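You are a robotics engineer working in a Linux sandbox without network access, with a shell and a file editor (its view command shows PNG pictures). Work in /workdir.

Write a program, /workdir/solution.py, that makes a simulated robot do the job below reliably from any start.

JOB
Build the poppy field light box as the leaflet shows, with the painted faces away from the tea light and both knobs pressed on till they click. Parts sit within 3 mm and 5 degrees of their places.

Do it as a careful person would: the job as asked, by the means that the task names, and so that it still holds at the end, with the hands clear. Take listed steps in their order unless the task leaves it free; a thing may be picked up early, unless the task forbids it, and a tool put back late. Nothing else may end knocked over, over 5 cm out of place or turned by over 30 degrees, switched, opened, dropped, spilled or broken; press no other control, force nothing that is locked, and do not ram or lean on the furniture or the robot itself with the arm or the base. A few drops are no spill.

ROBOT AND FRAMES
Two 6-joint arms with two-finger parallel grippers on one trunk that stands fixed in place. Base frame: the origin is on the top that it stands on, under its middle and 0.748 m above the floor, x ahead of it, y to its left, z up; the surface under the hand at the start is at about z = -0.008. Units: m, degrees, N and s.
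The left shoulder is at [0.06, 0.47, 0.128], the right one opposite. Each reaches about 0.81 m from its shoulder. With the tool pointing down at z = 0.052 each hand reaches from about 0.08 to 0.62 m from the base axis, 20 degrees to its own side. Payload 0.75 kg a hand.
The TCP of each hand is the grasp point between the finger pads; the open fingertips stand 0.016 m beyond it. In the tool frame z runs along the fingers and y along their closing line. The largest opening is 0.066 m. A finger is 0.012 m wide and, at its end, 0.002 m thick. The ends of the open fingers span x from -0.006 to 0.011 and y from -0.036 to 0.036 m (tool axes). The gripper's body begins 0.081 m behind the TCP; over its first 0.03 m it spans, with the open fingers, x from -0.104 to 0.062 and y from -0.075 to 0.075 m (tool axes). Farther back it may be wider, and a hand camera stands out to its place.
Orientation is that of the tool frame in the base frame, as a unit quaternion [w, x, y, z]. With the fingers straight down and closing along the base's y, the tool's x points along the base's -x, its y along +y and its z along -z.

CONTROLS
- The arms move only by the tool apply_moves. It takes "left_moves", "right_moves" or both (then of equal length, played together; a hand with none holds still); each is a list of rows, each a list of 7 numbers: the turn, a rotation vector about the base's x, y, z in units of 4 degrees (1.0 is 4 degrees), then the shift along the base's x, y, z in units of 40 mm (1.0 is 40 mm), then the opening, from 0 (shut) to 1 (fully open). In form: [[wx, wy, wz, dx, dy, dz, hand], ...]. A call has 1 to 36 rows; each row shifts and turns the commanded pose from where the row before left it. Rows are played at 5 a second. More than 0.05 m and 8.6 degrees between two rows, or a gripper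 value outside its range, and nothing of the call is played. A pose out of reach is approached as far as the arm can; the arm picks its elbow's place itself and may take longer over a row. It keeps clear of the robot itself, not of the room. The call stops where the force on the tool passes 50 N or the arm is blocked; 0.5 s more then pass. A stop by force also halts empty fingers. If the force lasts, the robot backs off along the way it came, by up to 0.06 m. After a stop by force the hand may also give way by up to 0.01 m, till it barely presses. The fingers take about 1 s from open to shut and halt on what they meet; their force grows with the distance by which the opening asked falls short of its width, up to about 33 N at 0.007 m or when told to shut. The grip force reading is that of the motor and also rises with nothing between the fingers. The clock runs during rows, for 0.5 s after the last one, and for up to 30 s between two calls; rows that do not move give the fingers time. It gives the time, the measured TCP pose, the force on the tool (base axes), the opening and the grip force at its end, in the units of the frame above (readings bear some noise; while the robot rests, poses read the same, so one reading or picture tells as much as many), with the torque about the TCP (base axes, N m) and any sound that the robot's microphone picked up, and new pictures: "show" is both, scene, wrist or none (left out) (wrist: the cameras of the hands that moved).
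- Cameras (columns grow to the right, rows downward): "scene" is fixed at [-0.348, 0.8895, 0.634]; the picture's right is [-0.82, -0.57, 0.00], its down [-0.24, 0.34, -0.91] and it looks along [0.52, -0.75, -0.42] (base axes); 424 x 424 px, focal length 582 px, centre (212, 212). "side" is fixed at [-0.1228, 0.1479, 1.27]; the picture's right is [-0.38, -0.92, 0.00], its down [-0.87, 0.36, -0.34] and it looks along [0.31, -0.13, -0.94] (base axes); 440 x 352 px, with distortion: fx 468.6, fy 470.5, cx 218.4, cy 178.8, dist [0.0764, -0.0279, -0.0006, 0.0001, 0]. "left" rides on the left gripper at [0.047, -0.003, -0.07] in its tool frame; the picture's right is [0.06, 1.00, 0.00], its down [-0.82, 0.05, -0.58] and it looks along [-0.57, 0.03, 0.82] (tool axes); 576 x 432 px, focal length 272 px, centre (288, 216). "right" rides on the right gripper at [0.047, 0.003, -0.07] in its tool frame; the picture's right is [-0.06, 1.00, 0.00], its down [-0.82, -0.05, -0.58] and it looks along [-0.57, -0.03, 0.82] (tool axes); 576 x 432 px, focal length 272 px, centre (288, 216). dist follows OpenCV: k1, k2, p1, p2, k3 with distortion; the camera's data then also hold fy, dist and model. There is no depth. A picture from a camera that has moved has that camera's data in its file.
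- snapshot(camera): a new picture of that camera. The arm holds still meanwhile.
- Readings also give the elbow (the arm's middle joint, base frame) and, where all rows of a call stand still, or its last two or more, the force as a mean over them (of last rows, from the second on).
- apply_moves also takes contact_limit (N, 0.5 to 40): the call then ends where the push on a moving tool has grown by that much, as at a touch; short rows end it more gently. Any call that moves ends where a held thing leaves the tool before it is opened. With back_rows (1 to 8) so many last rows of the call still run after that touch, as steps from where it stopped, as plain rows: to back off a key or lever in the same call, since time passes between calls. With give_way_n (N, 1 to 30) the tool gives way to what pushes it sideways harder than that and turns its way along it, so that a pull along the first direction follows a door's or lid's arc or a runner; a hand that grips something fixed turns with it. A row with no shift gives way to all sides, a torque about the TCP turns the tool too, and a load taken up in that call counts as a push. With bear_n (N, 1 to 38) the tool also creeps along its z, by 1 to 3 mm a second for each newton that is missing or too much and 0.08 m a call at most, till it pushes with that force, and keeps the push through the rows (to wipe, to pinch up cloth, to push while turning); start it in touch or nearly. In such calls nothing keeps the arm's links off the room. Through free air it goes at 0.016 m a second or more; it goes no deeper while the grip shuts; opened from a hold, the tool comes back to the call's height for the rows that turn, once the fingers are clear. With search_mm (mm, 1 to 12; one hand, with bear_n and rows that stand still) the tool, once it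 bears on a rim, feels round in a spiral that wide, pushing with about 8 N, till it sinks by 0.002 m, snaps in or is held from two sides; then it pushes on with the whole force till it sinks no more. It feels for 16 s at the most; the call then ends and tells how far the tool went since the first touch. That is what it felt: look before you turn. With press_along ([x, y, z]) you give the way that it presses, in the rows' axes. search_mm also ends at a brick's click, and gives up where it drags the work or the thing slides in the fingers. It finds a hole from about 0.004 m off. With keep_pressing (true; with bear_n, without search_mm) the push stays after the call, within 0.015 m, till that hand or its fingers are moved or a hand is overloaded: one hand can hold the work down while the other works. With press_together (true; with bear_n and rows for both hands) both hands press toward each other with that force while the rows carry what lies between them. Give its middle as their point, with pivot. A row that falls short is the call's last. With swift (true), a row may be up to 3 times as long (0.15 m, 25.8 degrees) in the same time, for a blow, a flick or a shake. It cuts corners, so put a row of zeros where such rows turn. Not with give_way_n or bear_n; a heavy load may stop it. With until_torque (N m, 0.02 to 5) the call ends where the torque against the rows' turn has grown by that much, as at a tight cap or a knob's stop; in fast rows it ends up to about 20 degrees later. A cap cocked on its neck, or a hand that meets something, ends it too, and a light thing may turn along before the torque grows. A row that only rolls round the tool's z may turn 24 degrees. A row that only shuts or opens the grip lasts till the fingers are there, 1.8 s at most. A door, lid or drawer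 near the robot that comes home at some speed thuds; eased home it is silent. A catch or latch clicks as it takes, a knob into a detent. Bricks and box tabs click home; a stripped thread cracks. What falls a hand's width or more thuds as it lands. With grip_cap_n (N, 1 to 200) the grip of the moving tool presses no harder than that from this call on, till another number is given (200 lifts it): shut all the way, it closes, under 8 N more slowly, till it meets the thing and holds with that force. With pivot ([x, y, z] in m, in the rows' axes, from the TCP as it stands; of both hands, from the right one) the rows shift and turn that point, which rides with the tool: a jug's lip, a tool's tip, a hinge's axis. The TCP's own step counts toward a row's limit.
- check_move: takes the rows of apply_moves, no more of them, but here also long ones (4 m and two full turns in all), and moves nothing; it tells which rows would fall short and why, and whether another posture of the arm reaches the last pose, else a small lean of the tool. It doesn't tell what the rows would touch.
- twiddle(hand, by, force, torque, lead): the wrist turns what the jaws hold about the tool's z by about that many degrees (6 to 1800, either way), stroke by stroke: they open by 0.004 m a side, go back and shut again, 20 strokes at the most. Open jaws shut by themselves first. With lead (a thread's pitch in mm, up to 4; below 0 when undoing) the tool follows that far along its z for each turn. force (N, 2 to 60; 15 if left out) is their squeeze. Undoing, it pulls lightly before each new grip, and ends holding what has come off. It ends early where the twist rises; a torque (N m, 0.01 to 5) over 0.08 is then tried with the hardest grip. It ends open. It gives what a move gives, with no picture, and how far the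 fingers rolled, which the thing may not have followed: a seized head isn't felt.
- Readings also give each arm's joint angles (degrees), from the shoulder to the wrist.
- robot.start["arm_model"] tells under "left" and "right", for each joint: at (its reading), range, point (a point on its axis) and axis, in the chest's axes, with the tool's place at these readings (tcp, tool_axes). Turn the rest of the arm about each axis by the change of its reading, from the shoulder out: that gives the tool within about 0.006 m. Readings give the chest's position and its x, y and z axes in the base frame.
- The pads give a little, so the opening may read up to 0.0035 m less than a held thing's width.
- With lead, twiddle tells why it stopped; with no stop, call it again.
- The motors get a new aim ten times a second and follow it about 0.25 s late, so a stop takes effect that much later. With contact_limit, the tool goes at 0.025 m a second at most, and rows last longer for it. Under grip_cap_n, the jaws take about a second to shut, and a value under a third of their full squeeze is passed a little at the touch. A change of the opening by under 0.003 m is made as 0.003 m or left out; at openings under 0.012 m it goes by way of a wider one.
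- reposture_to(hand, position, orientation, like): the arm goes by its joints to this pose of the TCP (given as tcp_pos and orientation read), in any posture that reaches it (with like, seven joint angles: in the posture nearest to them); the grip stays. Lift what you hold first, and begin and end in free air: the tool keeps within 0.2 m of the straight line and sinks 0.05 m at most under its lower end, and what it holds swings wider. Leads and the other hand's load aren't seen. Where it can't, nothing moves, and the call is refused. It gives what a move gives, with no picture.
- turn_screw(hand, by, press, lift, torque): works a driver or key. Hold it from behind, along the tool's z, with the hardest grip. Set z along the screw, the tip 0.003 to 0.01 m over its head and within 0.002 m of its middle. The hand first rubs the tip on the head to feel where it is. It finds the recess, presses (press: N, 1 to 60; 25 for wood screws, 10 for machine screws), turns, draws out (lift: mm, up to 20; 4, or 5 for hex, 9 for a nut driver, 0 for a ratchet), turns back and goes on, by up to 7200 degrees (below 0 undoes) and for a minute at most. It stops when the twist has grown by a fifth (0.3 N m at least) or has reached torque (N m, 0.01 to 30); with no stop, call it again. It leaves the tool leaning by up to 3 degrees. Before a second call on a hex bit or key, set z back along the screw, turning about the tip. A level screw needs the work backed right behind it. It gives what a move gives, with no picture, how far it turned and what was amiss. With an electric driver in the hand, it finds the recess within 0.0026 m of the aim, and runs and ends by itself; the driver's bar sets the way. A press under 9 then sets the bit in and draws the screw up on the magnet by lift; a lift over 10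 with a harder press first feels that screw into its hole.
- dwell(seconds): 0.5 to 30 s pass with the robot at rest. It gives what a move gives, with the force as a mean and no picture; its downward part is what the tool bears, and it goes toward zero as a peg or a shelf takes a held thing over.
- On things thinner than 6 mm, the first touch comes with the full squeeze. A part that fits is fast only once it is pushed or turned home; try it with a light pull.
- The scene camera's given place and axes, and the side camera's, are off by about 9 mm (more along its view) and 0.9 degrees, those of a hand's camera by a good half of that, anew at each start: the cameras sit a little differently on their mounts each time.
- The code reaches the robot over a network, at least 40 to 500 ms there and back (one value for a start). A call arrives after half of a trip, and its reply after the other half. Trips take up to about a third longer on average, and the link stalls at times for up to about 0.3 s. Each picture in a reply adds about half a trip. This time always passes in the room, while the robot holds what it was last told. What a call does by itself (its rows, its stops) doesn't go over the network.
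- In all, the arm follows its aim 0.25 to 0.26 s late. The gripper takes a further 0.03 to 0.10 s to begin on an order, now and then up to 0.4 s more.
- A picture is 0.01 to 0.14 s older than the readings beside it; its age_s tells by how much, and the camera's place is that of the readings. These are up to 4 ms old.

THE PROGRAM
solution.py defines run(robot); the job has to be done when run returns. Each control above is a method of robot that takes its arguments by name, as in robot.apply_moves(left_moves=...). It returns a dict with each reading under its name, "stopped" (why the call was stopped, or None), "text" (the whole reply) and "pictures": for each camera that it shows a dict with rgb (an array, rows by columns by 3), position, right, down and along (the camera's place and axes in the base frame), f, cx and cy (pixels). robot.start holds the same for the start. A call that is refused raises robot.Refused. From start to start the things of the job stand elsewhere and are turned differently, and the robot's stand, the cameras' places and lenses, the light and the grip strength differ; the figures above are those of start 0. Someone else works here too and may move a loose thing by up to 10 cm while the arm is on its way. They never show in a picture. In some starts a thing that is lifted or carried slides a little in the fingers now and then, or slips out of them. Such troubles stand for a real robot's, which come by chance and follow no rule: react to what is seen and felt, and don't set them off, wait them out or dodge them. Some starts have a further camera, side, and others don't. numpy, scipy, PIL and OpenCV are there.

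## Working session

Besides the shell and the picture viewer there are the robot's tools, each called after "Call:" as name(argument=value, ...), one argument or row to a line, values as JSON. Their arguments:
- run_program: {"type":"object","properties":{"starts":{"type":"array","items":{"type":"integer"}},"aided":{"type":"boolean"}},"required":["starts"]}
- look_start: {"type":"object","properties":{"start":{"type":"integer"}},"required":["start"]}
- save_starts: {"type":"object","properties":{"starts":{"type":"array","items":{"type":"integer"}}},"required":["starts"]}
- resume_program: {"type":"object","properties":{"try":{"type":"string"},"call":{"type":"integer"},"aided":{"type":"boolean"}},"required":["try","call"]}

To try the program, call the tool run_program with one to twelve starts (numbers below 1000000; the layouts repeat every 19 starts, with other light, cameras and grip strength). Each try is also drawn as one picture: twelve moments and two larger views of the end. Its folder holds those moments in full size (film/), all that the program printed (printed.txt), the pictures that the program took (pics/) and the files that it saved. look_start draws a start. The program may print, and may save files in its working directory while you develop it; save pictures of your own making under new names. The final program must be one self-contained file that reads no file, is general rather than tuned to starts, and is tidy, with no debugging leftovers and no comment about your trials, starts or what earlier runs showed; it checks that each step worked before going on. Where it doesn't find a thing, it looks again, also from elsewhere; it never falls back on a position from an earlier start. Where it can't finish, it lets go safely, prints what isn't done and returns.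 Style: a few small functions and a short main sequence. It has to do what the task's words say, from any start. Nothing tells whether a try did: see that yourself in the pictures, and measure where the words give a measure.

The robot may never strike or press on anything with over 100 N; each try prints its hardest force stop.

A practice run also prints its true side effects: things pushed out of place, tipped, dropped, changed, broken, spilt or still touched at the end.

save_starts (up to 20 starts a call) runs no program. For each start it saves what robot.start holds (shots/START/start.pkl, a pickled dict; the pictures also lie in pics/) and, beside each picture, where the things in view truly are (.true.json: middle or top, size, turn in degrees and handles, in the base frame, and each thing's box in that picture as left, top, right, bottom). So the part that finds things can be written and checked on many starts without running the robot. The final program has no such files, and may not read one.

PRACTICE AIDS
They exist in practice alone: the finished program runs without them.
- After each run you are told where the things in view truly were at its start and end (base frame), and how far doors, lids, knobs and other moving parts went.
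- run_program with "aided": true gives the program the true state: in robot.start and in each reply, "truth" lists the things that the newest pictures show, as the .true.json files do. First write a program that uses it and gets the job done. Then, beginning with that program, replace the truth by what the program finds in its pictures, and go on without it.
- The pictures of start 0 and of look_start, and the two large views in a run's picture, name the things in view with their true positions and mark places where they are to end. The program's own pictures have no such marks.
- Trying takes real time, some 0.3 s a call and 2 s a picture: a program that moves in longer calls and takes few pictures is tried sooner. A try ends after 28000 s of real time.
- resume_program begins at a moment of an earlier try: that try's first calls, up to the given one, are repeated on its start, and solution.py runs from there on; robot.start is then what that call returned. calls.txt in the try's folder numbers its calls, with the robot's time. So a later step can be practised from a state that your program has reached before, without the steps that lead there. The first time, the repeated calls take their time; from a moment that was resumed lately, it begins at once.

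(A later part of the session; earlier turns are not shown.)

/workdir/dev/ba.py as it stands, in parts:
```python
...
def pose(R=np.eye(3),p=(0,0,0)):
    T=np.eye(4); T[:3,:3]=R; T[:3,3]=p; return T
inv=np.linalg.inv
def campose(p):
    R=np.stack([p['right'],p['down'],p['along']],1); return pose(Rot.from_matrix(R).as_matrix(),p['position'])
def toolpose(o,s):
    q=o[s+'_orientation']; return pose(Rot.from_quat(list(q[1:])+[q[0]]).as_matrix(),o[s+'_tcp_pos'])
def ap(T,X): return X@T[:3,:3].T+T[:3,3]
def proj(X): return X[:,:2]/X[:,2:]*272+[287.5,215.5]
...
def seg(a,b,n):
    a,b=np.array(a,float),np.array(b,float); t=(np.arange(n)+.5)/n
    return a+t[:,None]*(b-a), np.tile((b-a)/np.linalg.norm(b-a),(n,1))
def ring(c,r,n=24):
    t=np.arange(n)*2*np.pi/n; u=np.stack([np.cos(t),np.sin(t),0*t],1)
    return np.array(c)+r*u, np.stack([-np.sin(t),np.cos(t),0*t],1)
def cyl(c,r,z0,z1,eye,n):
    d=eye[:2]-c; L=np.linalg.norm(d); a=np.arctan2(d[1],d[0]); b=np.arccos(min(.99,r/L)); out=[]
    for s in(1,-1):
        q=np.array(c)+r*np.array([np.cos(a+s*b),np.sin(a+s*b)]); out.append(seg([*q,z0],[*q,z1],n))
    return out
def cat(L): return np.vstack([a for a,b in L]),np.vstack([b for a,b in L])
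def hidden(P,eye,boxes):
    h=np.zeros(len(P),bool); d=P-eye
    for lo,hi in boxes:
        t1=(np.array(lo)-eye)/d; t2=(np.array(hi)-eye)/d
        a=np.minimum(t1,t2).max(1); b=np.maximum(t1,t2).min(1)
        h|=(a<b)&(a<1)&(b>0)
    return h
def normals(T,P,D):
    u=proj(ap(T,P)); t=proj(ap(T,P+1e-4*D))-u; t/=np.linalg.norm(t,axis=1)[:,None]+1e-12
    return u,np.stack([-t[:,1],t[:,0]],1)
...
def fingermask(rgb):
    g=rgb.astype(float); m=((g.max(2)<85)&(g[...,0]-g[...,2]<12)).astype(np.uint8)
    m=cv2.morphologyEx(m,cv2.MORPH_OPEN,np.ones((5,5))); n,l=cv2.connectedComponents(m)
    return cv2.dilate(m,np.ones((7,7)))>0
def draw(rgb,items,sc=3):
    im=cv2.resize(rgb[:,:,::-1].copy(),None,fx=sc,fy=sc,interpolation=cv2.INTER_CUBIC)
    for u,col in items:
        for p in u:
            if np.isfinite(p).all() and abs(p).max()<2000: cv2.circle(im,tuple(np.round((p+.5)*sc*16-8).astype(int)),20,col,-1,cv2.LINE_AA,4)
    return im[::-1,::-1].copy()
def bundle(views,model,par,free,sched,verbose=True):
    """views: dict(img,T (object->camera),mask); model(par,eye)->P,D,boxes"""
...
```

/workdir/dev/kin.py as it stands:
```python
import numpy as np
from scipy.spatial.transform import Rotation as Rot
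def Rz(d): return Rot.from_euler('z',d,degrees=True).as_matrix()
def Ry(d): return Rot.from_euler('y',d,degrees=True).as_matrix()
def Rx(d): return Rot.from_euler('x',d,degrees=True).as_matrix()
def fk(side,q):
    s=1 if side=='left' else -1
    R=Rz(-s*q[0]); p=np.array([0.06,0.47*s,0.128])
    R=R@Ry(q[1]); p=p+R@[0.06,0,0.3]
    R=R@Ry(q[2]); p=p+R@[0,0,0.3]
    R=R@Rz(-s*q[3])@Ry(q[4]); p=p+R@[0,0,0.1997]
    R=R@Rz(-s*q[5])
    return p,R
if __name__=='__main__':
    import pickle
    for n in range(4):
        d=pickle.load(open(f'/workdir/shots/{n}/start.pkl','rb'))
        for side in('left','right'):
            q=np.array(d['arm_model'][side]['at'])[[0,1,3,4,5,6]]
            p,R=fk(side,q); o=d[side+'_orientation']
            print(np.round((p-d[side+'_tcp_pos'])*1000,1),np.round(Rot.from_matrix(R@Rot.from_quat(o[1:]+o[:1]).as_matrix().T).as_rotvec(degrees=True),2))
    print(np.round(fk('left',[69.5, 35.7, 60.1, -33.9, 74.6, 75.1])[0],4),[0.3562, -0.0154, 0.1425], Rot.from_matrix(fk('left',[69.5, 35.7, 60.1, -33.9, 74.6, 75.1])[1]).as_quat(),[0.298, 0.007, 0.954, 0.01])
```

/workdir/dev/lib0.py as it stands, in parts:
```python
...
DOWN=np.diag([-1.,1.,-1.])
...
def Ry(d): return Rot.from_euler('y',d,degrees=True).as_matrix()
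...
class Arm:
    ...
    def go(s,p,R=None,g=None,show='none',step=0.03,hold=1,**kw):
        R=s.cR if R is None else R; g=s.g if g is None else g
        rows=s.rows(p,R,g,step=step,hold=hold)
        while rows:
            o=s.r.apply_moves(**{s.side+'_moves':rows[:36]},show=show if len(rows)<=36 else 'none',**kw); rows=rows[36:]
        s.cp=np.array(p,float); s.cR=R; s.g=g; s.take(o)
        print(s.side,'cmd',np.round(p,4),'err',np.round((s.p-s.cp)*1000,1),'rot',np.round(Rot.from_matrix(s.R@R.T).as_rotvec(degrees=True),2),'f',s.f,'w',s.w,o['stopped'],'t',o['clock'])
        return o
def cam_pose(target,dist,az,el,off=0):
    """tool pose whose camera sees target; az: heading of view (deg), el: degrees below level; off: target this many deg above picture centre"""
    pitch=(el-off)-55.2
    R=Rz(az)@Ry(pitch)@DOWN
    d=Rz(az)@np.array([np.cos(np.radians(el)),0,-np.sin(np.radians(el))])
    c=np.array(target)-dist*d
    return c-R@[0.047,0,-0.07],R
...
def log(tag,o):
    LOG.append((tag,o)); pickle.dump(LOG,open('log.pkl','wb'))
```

View /workdir/dev/m.png

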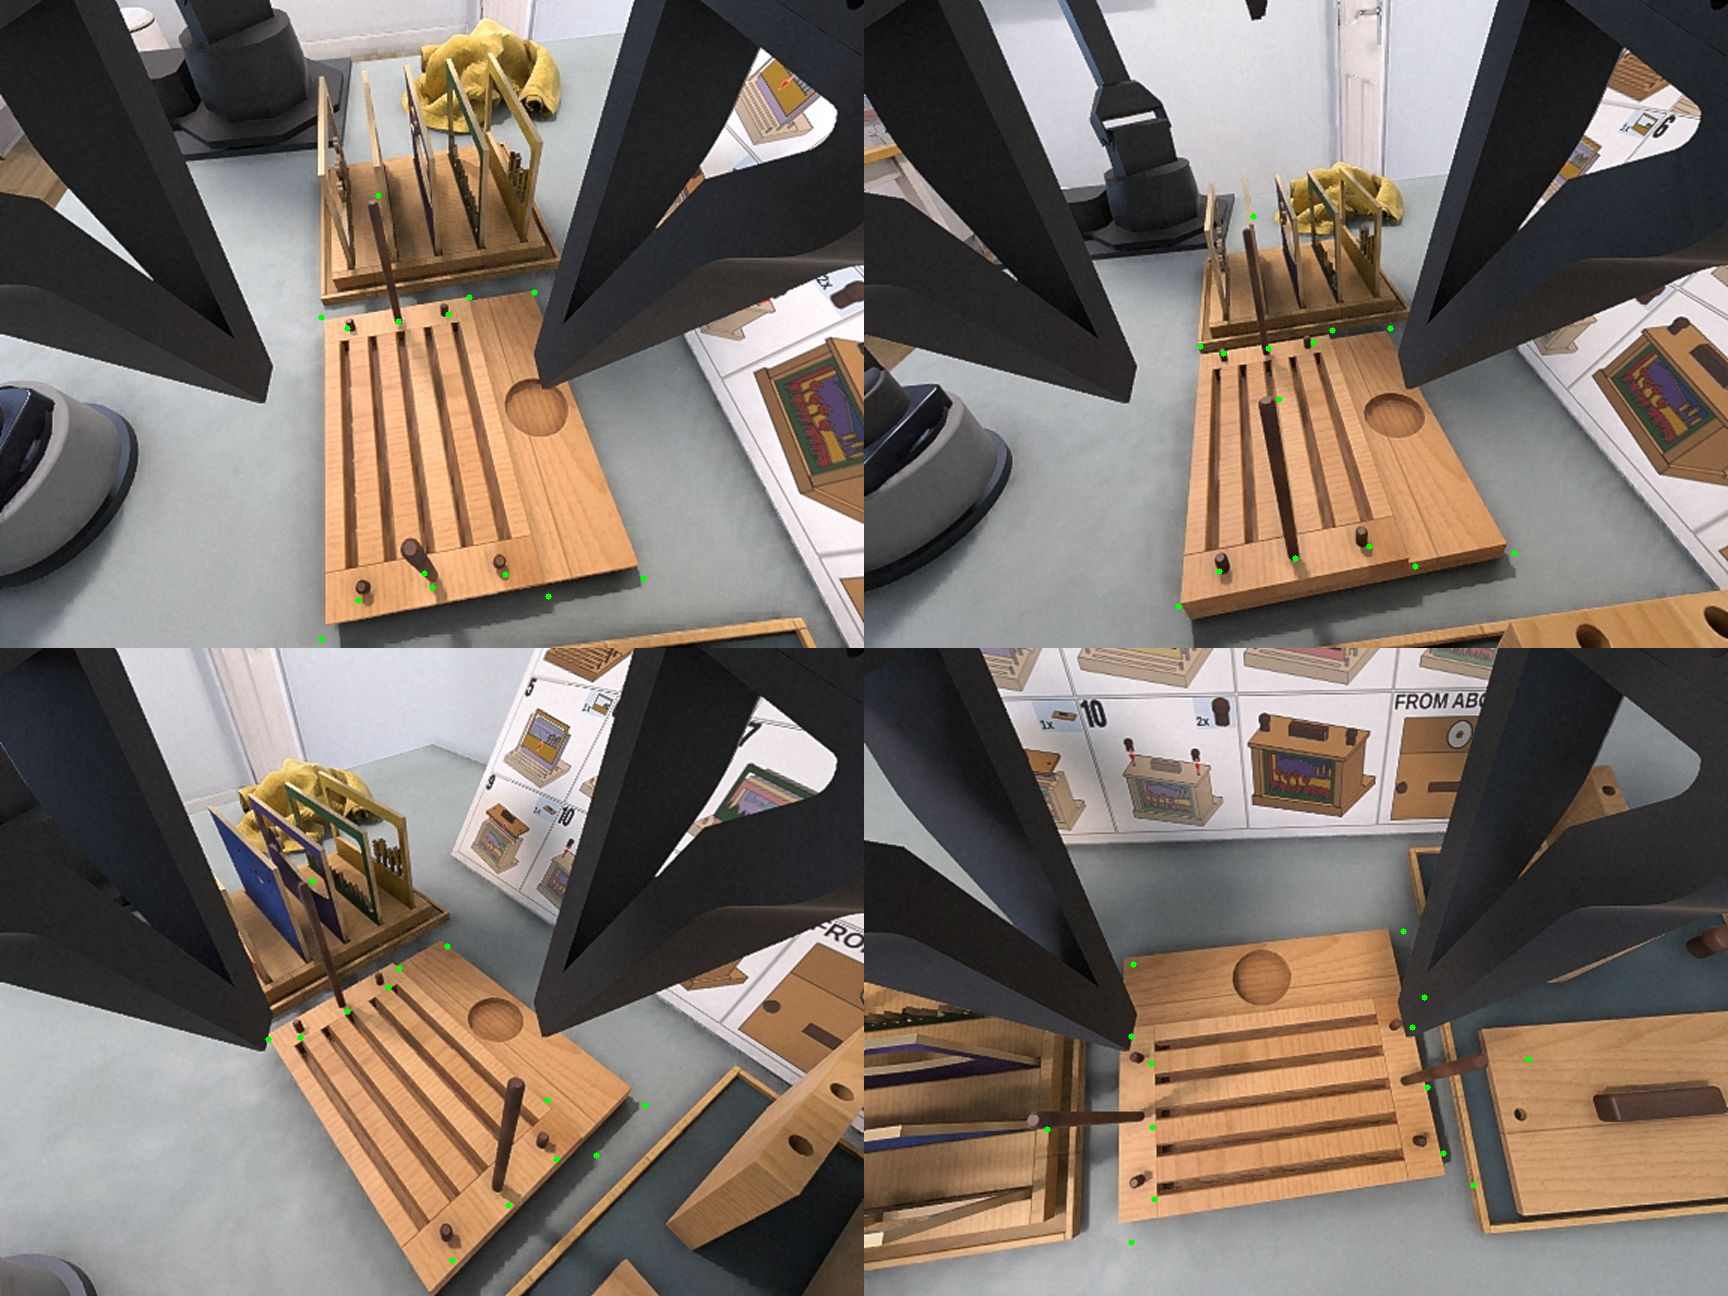

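```bash
cd /workdir; cat >> dev/ba.py <<'E'
def edgemaps(rgb,blur=2):
    g=cv2.GaussianBlur(rgb.astype(np.float32),(0,0),.8); gx=cv2.Sobel(g,-1,1,0)/8; gy=cv2.Sobel(g,-1,0,1)/8
    mag=np.linalg.norm(np.concatenate([gx,gy],2),axis=2)+1e-3; M=[]
    for k in range(8):
        a=k*np.pi/8; r=np.linalg.norm(gx*np.cos(a)+gy*np.sin(a),axis=2)
        M.append(cv2.GaussianBlur(cv2.dilate(np.minimum(r/12,1)*(r/mag)**8,np.ones((3,3))),(0,0),blur).astype(np.float32))
    return np.array(M)
def coarse(v,model,par,span=.024,step=.003,yaws=(-3,0,3),zs=(-.008,0,.008)):
    eye=inv(v['T'])[:3,3]; P,D,B=model(par,eye); ok=~hidden(P,eye,B); P,D=P[ok],D[ok]
    M=edgemaps(v['img']); M[:,v['mask']]=.15; best=(-1,None); g=np.arange(-span,span+1e-6,step)
    off=np.array([[x,y,z] for x in g for y in g for z in zs])
    for yaw in yaws:
        T=v['T']@pose(Rz(yaw)); u,n=normals(T,P,D); k=np.round(np.arctan2(n[:,1],n[:,0])/np.pi*8).astype(int)%8
        X=ap(T,P)[None]+(off@T[:3,:3].T)[:,None]; U=np.round(X[...,:2]/np.maximum(X[...,2:],.01)*272+[287.5,215.5]).astype(int)
        ins=(U[...,0]>=0)&(U[...,0]<576)&(U[...,1]>=0)&(U[...,1]<432)
        s=np.where(ins,M[k[None],U[...,1].clip(0,431),U[...,0].clip(0,575)],.15).mean(1)
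        if s.max()>best[0]: best=(s.max(),T@pose(p=off[s.argmax()]))
    v['T']=best[1]; return best[0]
def mkview(o,side,W):
    p=o['pictures'][side]; return dict(img=p['rgb'].astype(np.float32),rgb=p['rgb'],T=inv(campose(p))@W,mask=fingermask(p['rgb']),cam=campose(p),o=o)
def sheet(views,fn,cols=2,sc=1.6):
    ims=[draw(v['rgb'],[(v['u'],(0,255,0))],3) for v in views]; ims=[cv2.resize(i,None,fx=sc/3,fy=sc/3,interpolation=cv2.INTER_AREA) for i in ims]
    while len(ims)%cols: ims.append(ims[0]*0)
    cv2.imwrite(fn,np.vstack([np.hstack(ims[i:i+cols]) for i in range(0,len(ims),cols)]))
def box(lo,hi,n=10,bottom=True):
    (a,b,c),(d,e,f)=lo,hi; L=[]
    for z in ((c,f) if bottom else (f,)):
        L+=[seg([a,b,z],[d,b,z],n),seg([a,e,z],[d,e,z],n),seg([a,b,z],[a,e,z],n),seg([d,b,z],[d,e,z],n)]
    return L+[seg([x,y,c],[x,y,f],n//2) for x in(a,d) for y in(b,e)]
def shr(lo,hi,m=.0004): return (np.array(lo)+m,np.array(hi)-m)
E
cat > dev/ba_base.py <<'E'
from ba import *
par=dict(h1=.018,h2=.014,ys=.029,yc=-.025,pitch=.018,gw=.0035,gl=.0715,rx=.08,rr=.003,dy=.036,dr=.003,dh=.008,top=.126,ty=.054,tr=.021,L=.092,y0=-.079,y1=.079,cr=.002,rise=0)
def model(p,eye):
    h1,h2,ys,yc,L,y0,y1=[p[k] for k in('h1','h2','ys','yc','L','y0','y1')]; E=[]
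    for x in(-L,L):
        E+=[seg([x,y0,h1],[x,ys,h1],14),seg([x,ys,h2],[x,y1,h2],8),seg([x,y0,0],[x,y1,0],16),seg([x,y0,0],[x,y0,h1],3),seg([x,y1,0],[x,y1,h2],3)]
    E+=[seg([-L,y,z],[L,y,z],20) for y,z in((y0,h1),(y0,0),(y1,h2),(y1,0),(ys,h1))]
    for k in range(-2,3):
        y=yc+k*p['pitch']
        E+=[seg([-p['gl'],y+s*p['gw'],h1],[p['gl'],y+s*p['gw'],h1],10) for s in(1,-1)]+[seg([s*p['gl'],y-.002,h1],[s*p['gl'],y+.002,h1],2) for s in(1,-1)]
    E.append(ring([0,p['ty'],h2],p['tr']))
    B=[shr([-L,y0,0],[L,ys,h1]),shr([-L,ys-.01,0],[L,y1,h2])]
    for x in(-p['rx'],p['rx']):
        E+=cyl(np.array([x,yc]),p['rr'],h1+.003,p['top']-.002,eye,12)+[ring([x,yc,p['top']],p['cr'],8)]
        B.append(([x-.002,yc-.002,h1],[x+.002,yc+.002,p['top']-.002]))
        for y in(yc-p['dy'],yc+p['dy']):
            E+=cyl(np.array([x,y]),p['dr'],h1+.001,h1+p['dh']-.001,eye,2)+[ring([x,y,h1+p['dh']],p['cr'],8),ring([x,y,h1],p['dr'],8)]
            B.append(([x-.002,y-.002,h1],[x+.002,y+.002,h1+p['dh']-.001]))
    return (*cat(E),B)
if __name__=='__main__':
    L=pickle.load(open('/workdir/runs/004_start0/log.pkl','rb'))
    B=pose(Rz(-85),[0.262,0.016,-0.008])
    V=[mkview(o,'right',B) for tag,o in L[1:11]]
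    for v in V: print(coarse(v,model,par))
    free=[k for k in par if k not in('L','y0','rise')]
    bundle(V,model,par,free,[(10,6,0),(8,4,0),(6,3,0),(5,2,0),(5,2,1),(4,2,1),(4,1.5,1),(3,1,1),(3,1,1)])
    print({k:round(v*1000,2) for k,v in par.items()})
    for v in V:
        C=B@inv(v['T']); t=toolpose(v['o'],'right'); E=C@inv(v['cam'])
        print(np.round((ap(E,t[None,:3,3])[0]-t[:3,3])*1000,1),np.round(Rot.from_matrix(E[:3,:3]).as_rotvec(degrees=True),2),v['o']['right_joint angles'])
    sheet([V[i] for i in(0,2,4,7,8,9)],'m.png',2,1.55)
E
cd dev; time python3 ba_base.py
```

```text
0.63086575
0.66760594
0.6287407
0.63095665
0.6141692
0.5806844
0.6690638
0.6120935
0.4645457
0.28640333
10 median res 1.01 3279
8 median res 0.713 3198
6 median res 0.634 3191
5 median res 0.503 3105
5 median res 0.307 3135
4 median res 0.194 3037
4 median res 0.172 3056
3 median res 0.16 3163
3 median res 0.161 3161
{'h1': np.float64(16.53), 'h2': np.float64(11.49), 'ys': np.float64(28.72), 'yc': np.float64(-24.94), 'pitch': np.float64(18.48), 'gw': np.float64(1.71), 'gl': np.float64(70.8), 'rx': np.float64(80.13), 'rr': np.float64(2.9), 'dy': np.float64(34.04), 'dr': np.float64(2.84), 'dh': np.float64(10.06), 'top': np.float64(122.54), 'ty': np.float64(53.97), 'tr': np.float64(19.7), 'L': 92.0, 'y0': -79.0, 'y1': np.float64(78.96), 'cr': np.float64(1.79), 'rise': 0}
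[ 7.  -8.2  3. ] [ 0.82  2.2  -0.12] [66.5, 26.3, 0.0, 62.7, 1.0, 91.9, -23.3]
[ 6.6 -7.8  1.4] [ 1.25  1.97 -0.65] [58.1, 3.9, 0.0, 99.8, 13.1, 61.5, -37.1]
[  4.1 -11.7   1.3] [ 0.35  1.88 -0.58] [70.4, 11.2, 0.0, 86.3, -1.1, 72.5, 10.3]
[  1.6 -11.9   4.5] [0.15 1.85 0.16] [69.1, 34.0, 0.0, 49.6, 3.2, 100.2, 39.2]
[ -0.2 -11.    6.2] [0.04 1.9  0.68] [63.2, 44.5, 0.0, 31.7, 13.6, 110.1, 66.9]
[ -2.3 -11.5   1.9] [-0.86  1.98 -0.56] [79.9, 29.4, 0.0, 62.0, -10.2, 88.0, 79.5]
[ 8.  -4.4  2.9] [ 1.04  2.53 -0.07] [64.9, 30.0, 0.0, 56.9, 1.2, 94.3, -55.1]
[ 7.7 -7.1  1.2] [ 1.39  1.72 -1.25] [53.8, 1.8, 0.0, 122.6, 25.9, 37.9, -54.9]
[ -4.4 -12.9  -0.6] [-0.96  1.18 -1.6 ] [83.1, 30.1, 0.0, 80.6, -22.3, 67.9, 91.0]
[ -2.2 -10.6   3.5] [ 0.02  2.05 -0.5 ] [62.9, 45.1, 0.0, 52.8, -0.6, 82.6, 62.8]
real	0m49.069s
user	0m55.670s
sys	0m0.263s
```

View /workdir/dev/m.png

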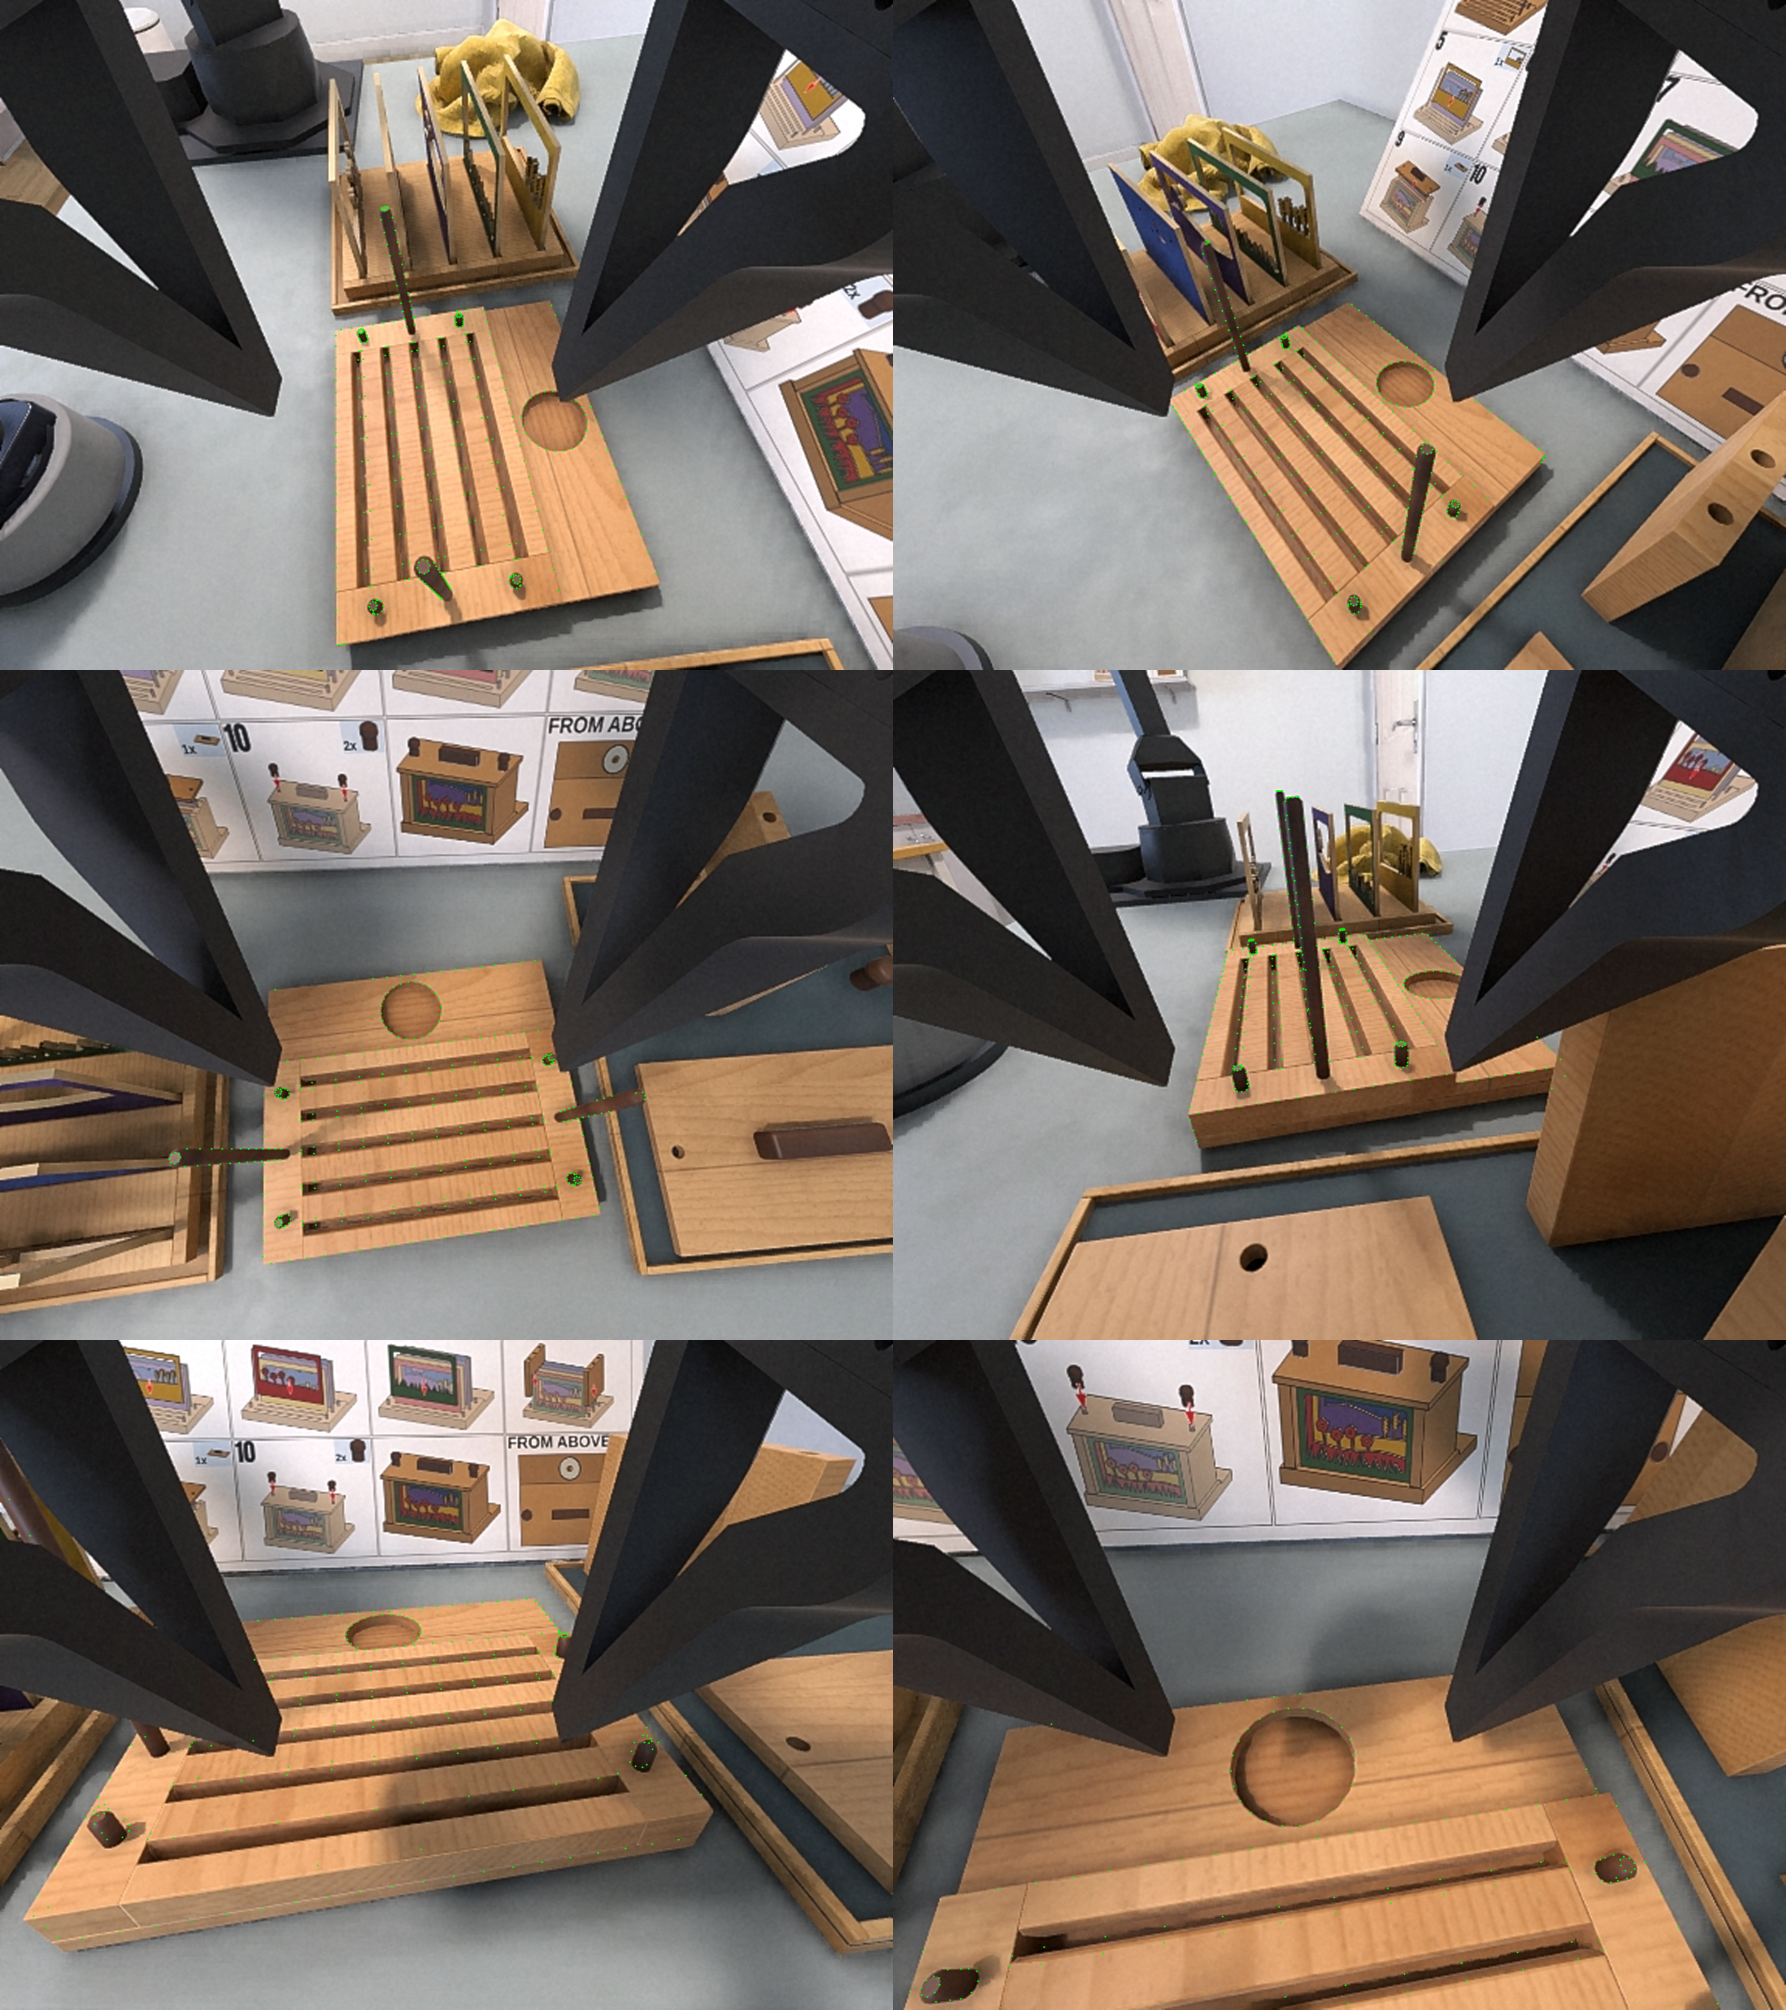

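```bash
cd /workdir/dev; cat > ba_base2.py <<'E'
from ba import *
from ba_base import model
par=dict(h1=.020,h2=.015,ys=.029,yc=-.025,pitch=.017,gw=.0028,gl=.0708,rx=.08,rr=.003,dy=.034,dr=.003,dh=.010,top=.126,ty=.054,tr=.0205,L=.092,y0=-.079,y1=.079,cr=.002,rise=0)
L=pickle.load(open('/workdir/runs/004_start0/log.pkl','rb'))
B=pose(Rz(-85),[0.262,0.016,-0.008])
V=[mkview(o,'right',B) for tag,o in L[1:11]]
for v in V: print(coarse(v,model,par))
free=[k for k in par if k not in('L','y0','rise')]
bundle(V,model,par,free,[(10,6,0),(8,4,0),(6,3,0),(5,2,0),(4,1.5,0),(4,1.5,1),(3,1,1),(3,1,1)])
print({k:float(round(v*1000,2)) for k,v in par.items()})
pickle.dump(V,open('Vbase.pkl','wb'))
# rectified top views
ims=[]
for v in [V[i] for i in(0,4,7,9)]:
    xs=np.arange(.04,.1,.0001); ys=np.arange(-.082,.082,.0001); X,Y=np.meshgrid(xs,ys)
    u=proj(ap(v['T'],np.stack([X.ravel(),Y.ravel(),np.full(X.size,par['h1'])],1))).reshape(*X.shape,2).astype(np.float32)
    im=cv2.remap(v['rgb'][:,:,::-1],u[...,0],u[...,1],cv2.INTER_CUBIC)
    for k in range(-2,3):
        for d in(-.004,-.0025,.0025,.004): y=int((-.025+k*.017+d+.082)/.0001); cv2.line(im,(0,y),(60,y),(0,255,0),1)
    ims.append(im[:1200,:450])
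cv2.imwrite('m.png',np.hstack(ims))
E
python3 ba_base2.py
```

```text
0.6333736
0.6591442
0.63364863
0.60711545
0.6164459
0.5597128
0.6657682
0.59906894
0.46567196
0.2977958
10 median res 0.617 3231
8 median res 0.368 3167
6 median res 0.313 3124
5 median res 0.284 3083
4 median res 0.272 3058
4 median res 0.168 3072
3 median res 0.15 3036
3 median res 0.15 3041
{'h1': 19.32, 'h2': 14.14, 'ys': 28.75, 'yc': -24.96, 'pitch': 17.21, 'gw': 2.2, 'gl': 70.91, 'rx': 80.15, 'rr': 2.9, 'dy': 34.05, 'dr': 2.87, 'dh': 10.0, 'top': 125.28, 'ty': 54.01, 'tr': 19.7, 'L': 92.0, 'y0': -79.0, 'y1': 78.99, 'cr': 1.79, 'rise': 0.0}
```

View /workdir/dev/m.png

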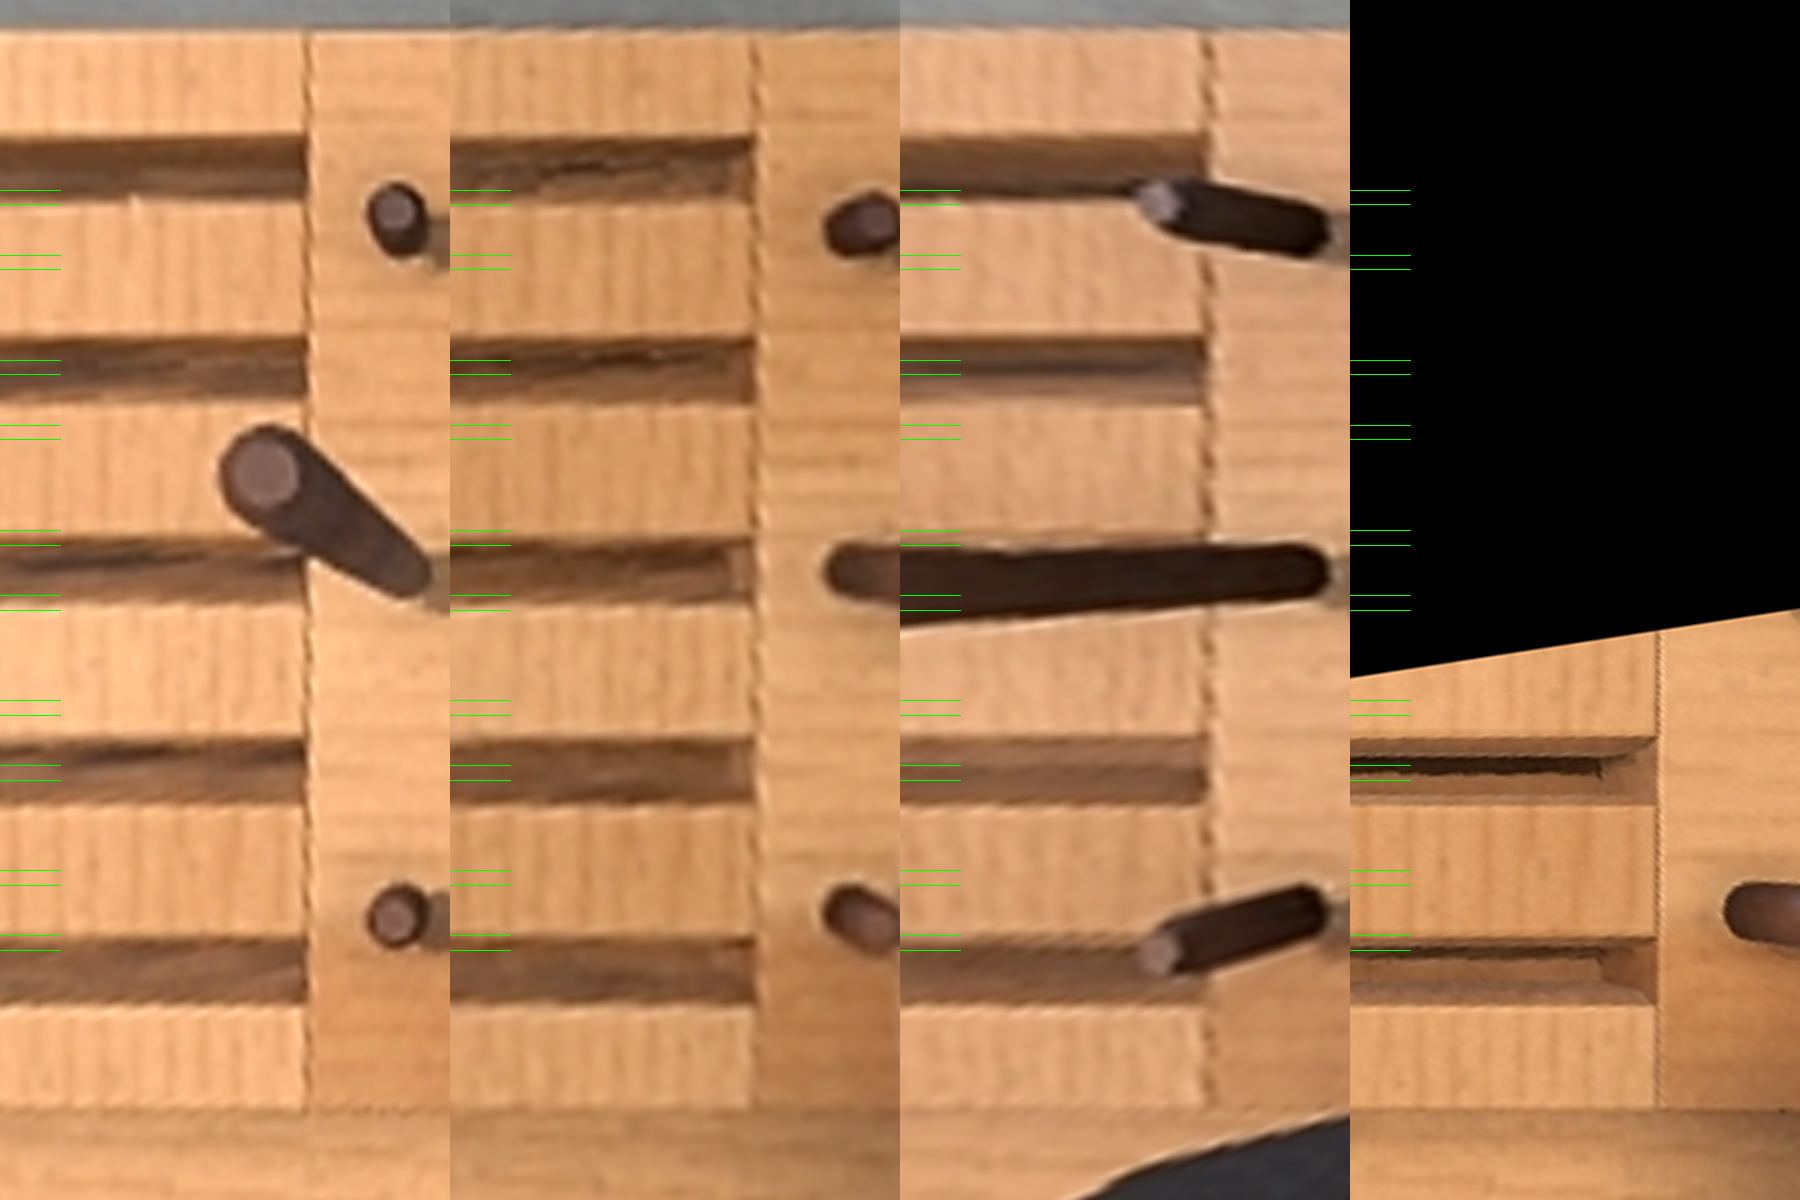

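```bash
cd /workdir/dev; sed -i 's/pitch=.017,gw=.0028/pitch=.020,gw=.0034/; s/^# rectified.*/import sys; sys.exit()/' ba_base2.py; python3 ba_base2.py | tail -2; cat > ba_parts.py <<'E'
from ba import *
L=pickle.load(open('/workdir/runs/004_start0/log.pkl','rb'))
L3=None
# tray frame: origin table level, centre
par=dict(tx=.115,ty=.13,th=.016,rim=.005,fl=.006,w1x=-.0825,w1y=.068,w2x=-.0305,w2y=.068,wt=.007,wl=.052,wh=.0885,hd=.034,hr=.0038,rx=0,ry=-.068,rL=.092,rW=.054,rt=.008,rhx=.08,rhr=.0038,hl=.03,hw=.007,hh=.025)
def model(p,eye):
    E=[];B=[]; fl=p['fl']
    for d in(0,p['rim']):
        x,y=p['tx']-d,p['ty']-d; E+=box([-x,-y,0],[x,y,p['th']],16,False)[:4]
    for w in('w1','w2'):
        x,y=p[w+'x'],p[w+'y']; lo,hi=[x-p['wt'],y-p['wl'],fl],[x+p['wt'],y+p['wl'],fl+p['wh']]
        E+=box(lo,hi,12); B.append(shr(lo,hi))
        E+=[ring([x,y+k*p['hd'],hi[2]],p['hr'],12) for k in(-1,0,1)]
    x,y=p['rx'],p['ry']; lo,hi=[x-p['rL'],y-p['rW'],fl],[x+p['rL'],y+p['rW'],fl+p['rt']]
    E+=box(lo,hi,16); B.append(shr(lo,hi)); E+=[ring([x+s*p['rhx'],y,hi[2]],p['rhr'],12) for s in(1,-1)]
    lo,hi=[x-p['hl'],y-p['hw'],hi[2]],[x+p['hl'],y+p['hw'],fl+p['hh']]; E+=box(lo,hi,8); B.append(shr(lo,hi))
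    return (*cat(E),B)
W=pose(Rz(-88),[0.293,-0.215,-0.008])
V=[mkview(o,'right',W) for tag,o in L[11:18]]
for v in V:
    g=v['rgb'].astype(float); m=((g.max(2)<70)&(abs(g[...,0]-g[...,1])<7)).astype(np.uint8); v['mask']=cv2.dilate(cv2.morphologyEx(m,cv2.MORPH_OPEN,np.ones((9,9))),np.ones((7,7)))>0
    print(coarse(v,model,par))
free=[k for k in par if k not in('tx','ty','fl','wh','wl','rL')]
bundle(V,model,par,free,[(10,6,0),(8,4,0),(8,4,1),(6,3,1),(5,2,1),(4,1.5,1),(3,1,1),(3,1,1)])
print({k:float(round(v*1000,2)) for k,v in par.items()})
pickle.dump(V,open('Vtray.pkl','wb'))
sheet([V[i] for i in(0,1,3,4)],'m.png',2,1.55)
E
python3 ba_parts.py | tail -4
```

```text
3 median res 0.118 3191
{'h1': 19.3, 'h2': 14.17, 'ys': 28.76, 'yc': -24.97, 'pitch': 20.02, 'gw': 3.42, 'gl': 70.74, 'rx': 80.14, 'rr': 2.9, 'dy': 34.04, 'dr': 2.87, 'dh': 10.0, 'top': 125.26, 'ty': 54.03, 'tr': 19.7, 'L': 92.0, 'y0': -79.0, 'y1': 79.02, 'cr': 1.79, 'rise': 0.0}
4 median res 0.127 2415
3 median res 0.12 2411
3 median res 0.118 2412
{'tx': 115.0, 'ty': 130.0, 'th': 9.89, 'rim': 3.84, 'fl': 6.0, 'w1x': -82.21, 'w1y': 68.13, 'w2x': -30.07, 'w2y': 68.14, 'wt': 6.93, 'wl': 52.0, 'wh': 88.5, 'hd': 34.08, 'hr': 3.65, 'rx': 0.12, 'ry': -68.11, 'rL': 92.0, 'rW': 53.95, 'rt': 7.15, 'rhx': 80.01, 'rhr': 3.74, 'hl': 32.55, 'hw': 7.54, 'hh': 23.8}
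```

View /workdir/dev/m.png

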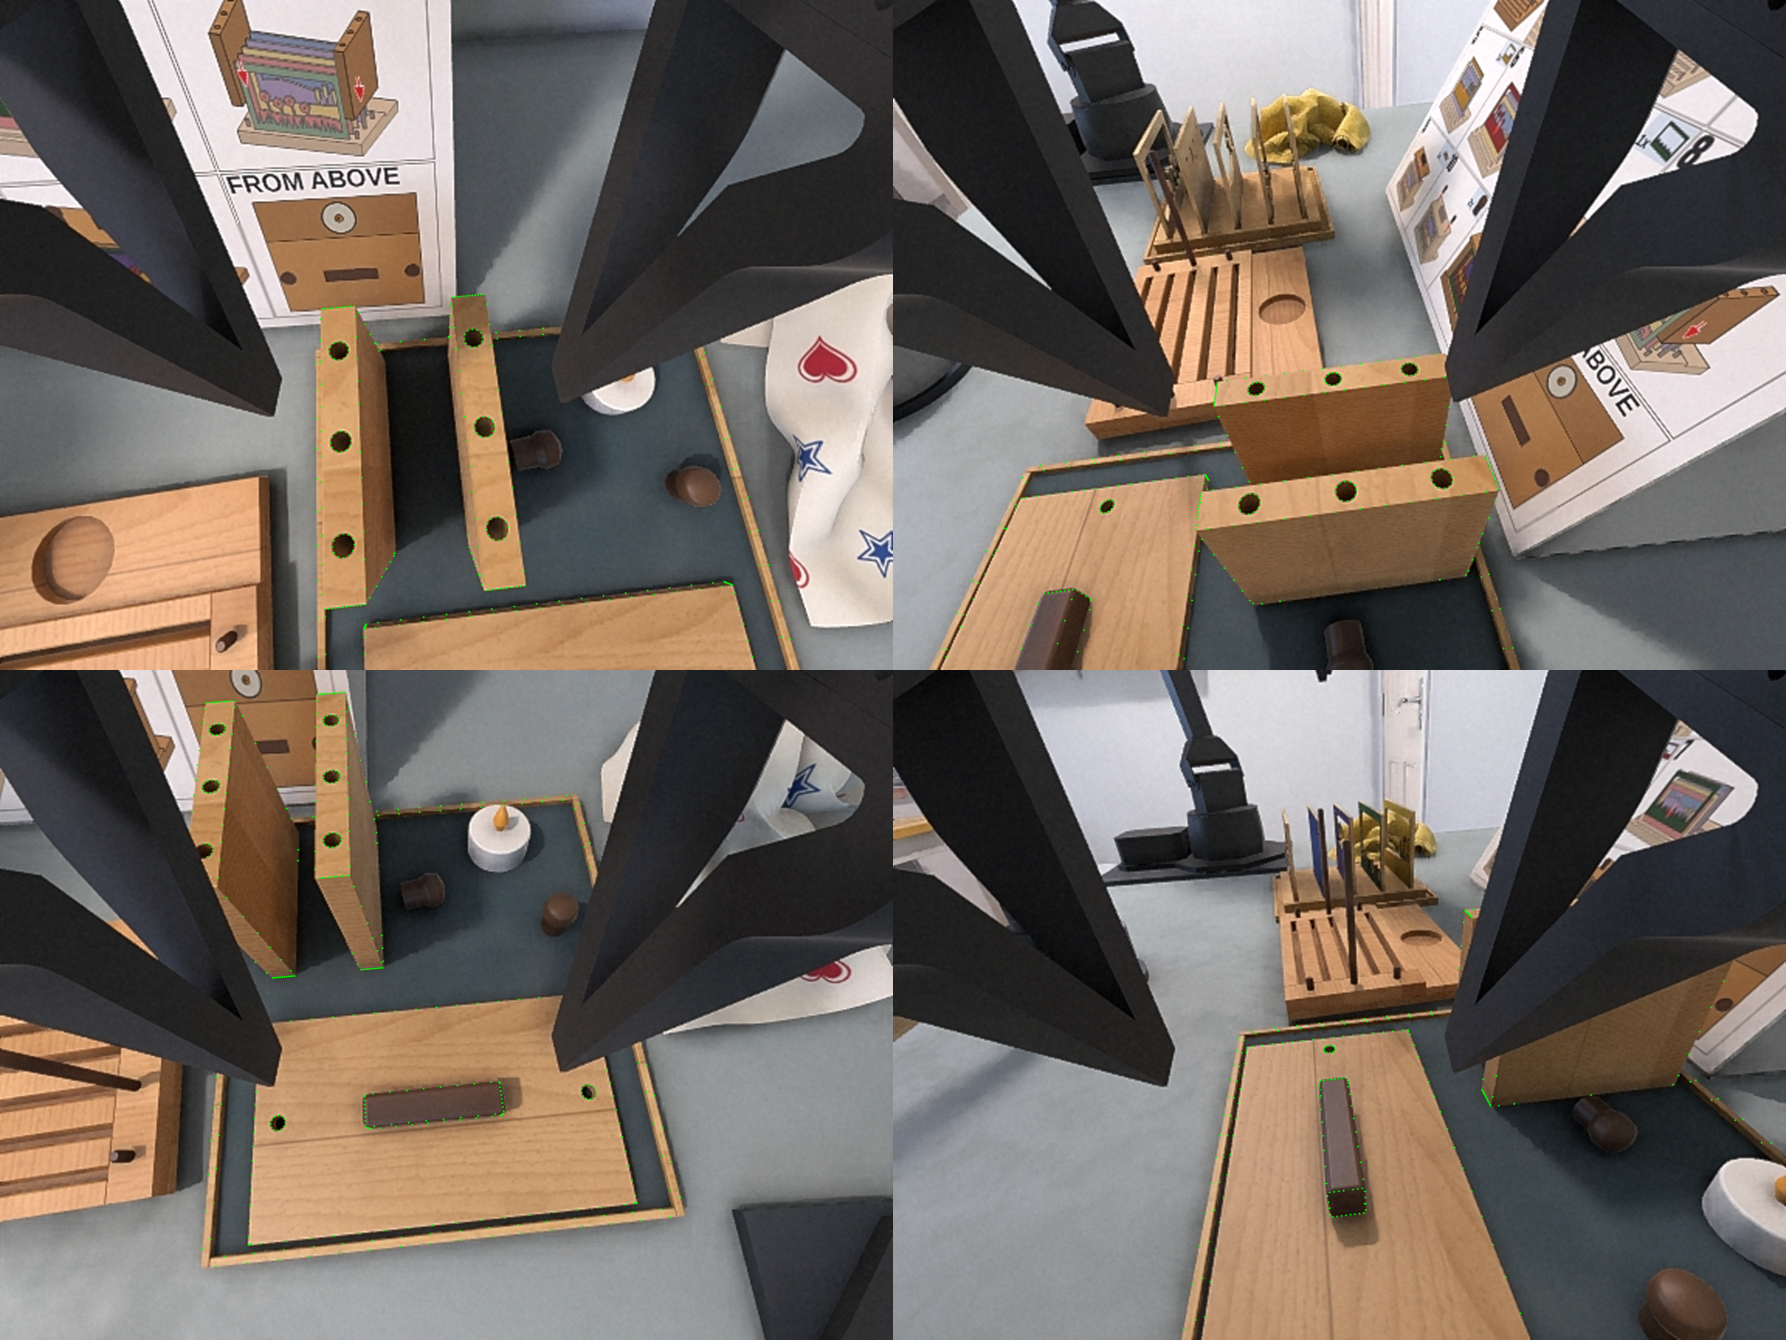

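```bash
cd /workdir
cat >> dev/kin.py <<'E'
def ik(side,p,R,near=None):
    s=1 if side=='left' else -1
    w=np.array(p)-0.1997*R[:,2]-[0.06,0.47*s,0.128]
    q0=-s*np.degrees(np.arctan2(w[1],w[0])); r=np.hypot(w[0],w[1]); d=np.linalg.norm(w); a=np.hypot(.06,.3); b=.3
    e=np.degrees(np.arccos(np.clip((d*d-a*a-b*b)/(2*a*b),-1,1))); o=np.degrees(np.arctan2(.06,.3))
    q1=np.degrees(np.arctan2(r,w[2])-np.arccos(np.clip((d*d+a*a-b*b)/(2*a*d),-1,1)))-o; q2=e+o
    A,B,C=Rot.from_matrix((Rz(-s*q0)@Ry(q1+q2)).T@R).as_euler('ZYZ',degrees=True)
    return np.array([q0,q1,q2,-s*A,B,-s*C])
E
cat > solution.py <<'E'
import sys,time; sys.path.insert(0,'/workdir/dev')
from lib0 import *
def run(robot):
    L=Arm(robot,'left'); R=Arm(robot,'right')
    log('start',robot.start)
    R.go([0.25,-0.25,0.25],DOWN)
    # step tests
    P0=np.array([0.25,0.02,0.15])
    L.go([0.27,0.1,0.2],DOWN); L.go([0.25,0.02,0.2],Rz(-85)@DOWN); L.go(P0)
    def step(d,tag,show='none',w=None):
        o=L.go(L.cp+np.array(d)*.001,show=show,hold=0,R=None if w is None else Rot.from_rotvec(w,degrees=True).as_matrix()@L.cR); o['cp']=L.cp.copy(); o['cR']=L.cR.copy(); log(tag,o)
    for ax in range(3):
        e=np.eye(3)[ax]
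        for sgn,n in((1,8),(-1,16),(1,8)):
            for i in range(n): step(e*sgn*2,f'step{ax}','wrist' if i%4==3 else 'none')
    for ax in range(3):
        e=np.eye(3)[ax]
        for sgn,n in((1,4),(-1,8),(1,4)):
            for i in range(n): step([0,0,0],f'turn{ax}','wrist' if i%4==3 else 'none',w=e*sgn*.6)
    for i in range(3):
        o=robot.dwell(seconds=3); o['cp']=L.cp.copy(); o['cR']=L.cR.copy(); log('dwell',o)
    L.go([0.24,0.1,0.24],DOWN)
    for g in(0,.06,.2,.6,1):
        log('own',L.go(L.cp,g=g,show='wrist',hold=6))
    p,Rm=cam_pose([0.24,0.1,0.29],0.24,90,5,15)
    R.go(p,Rm)
    for yaw,g in((0,1),(0,0),(-45,0),(-90,0),(-90,1),(-135,1),(45,1),(90,1),(90,0)):
        L.go(L.cp,Rz(yaw)@DOWN,g=g,hold=4); o=robot.snapshot(camera='right'); o['L']=L.o; log('grip',o)
E
```

```text
(no output)
```

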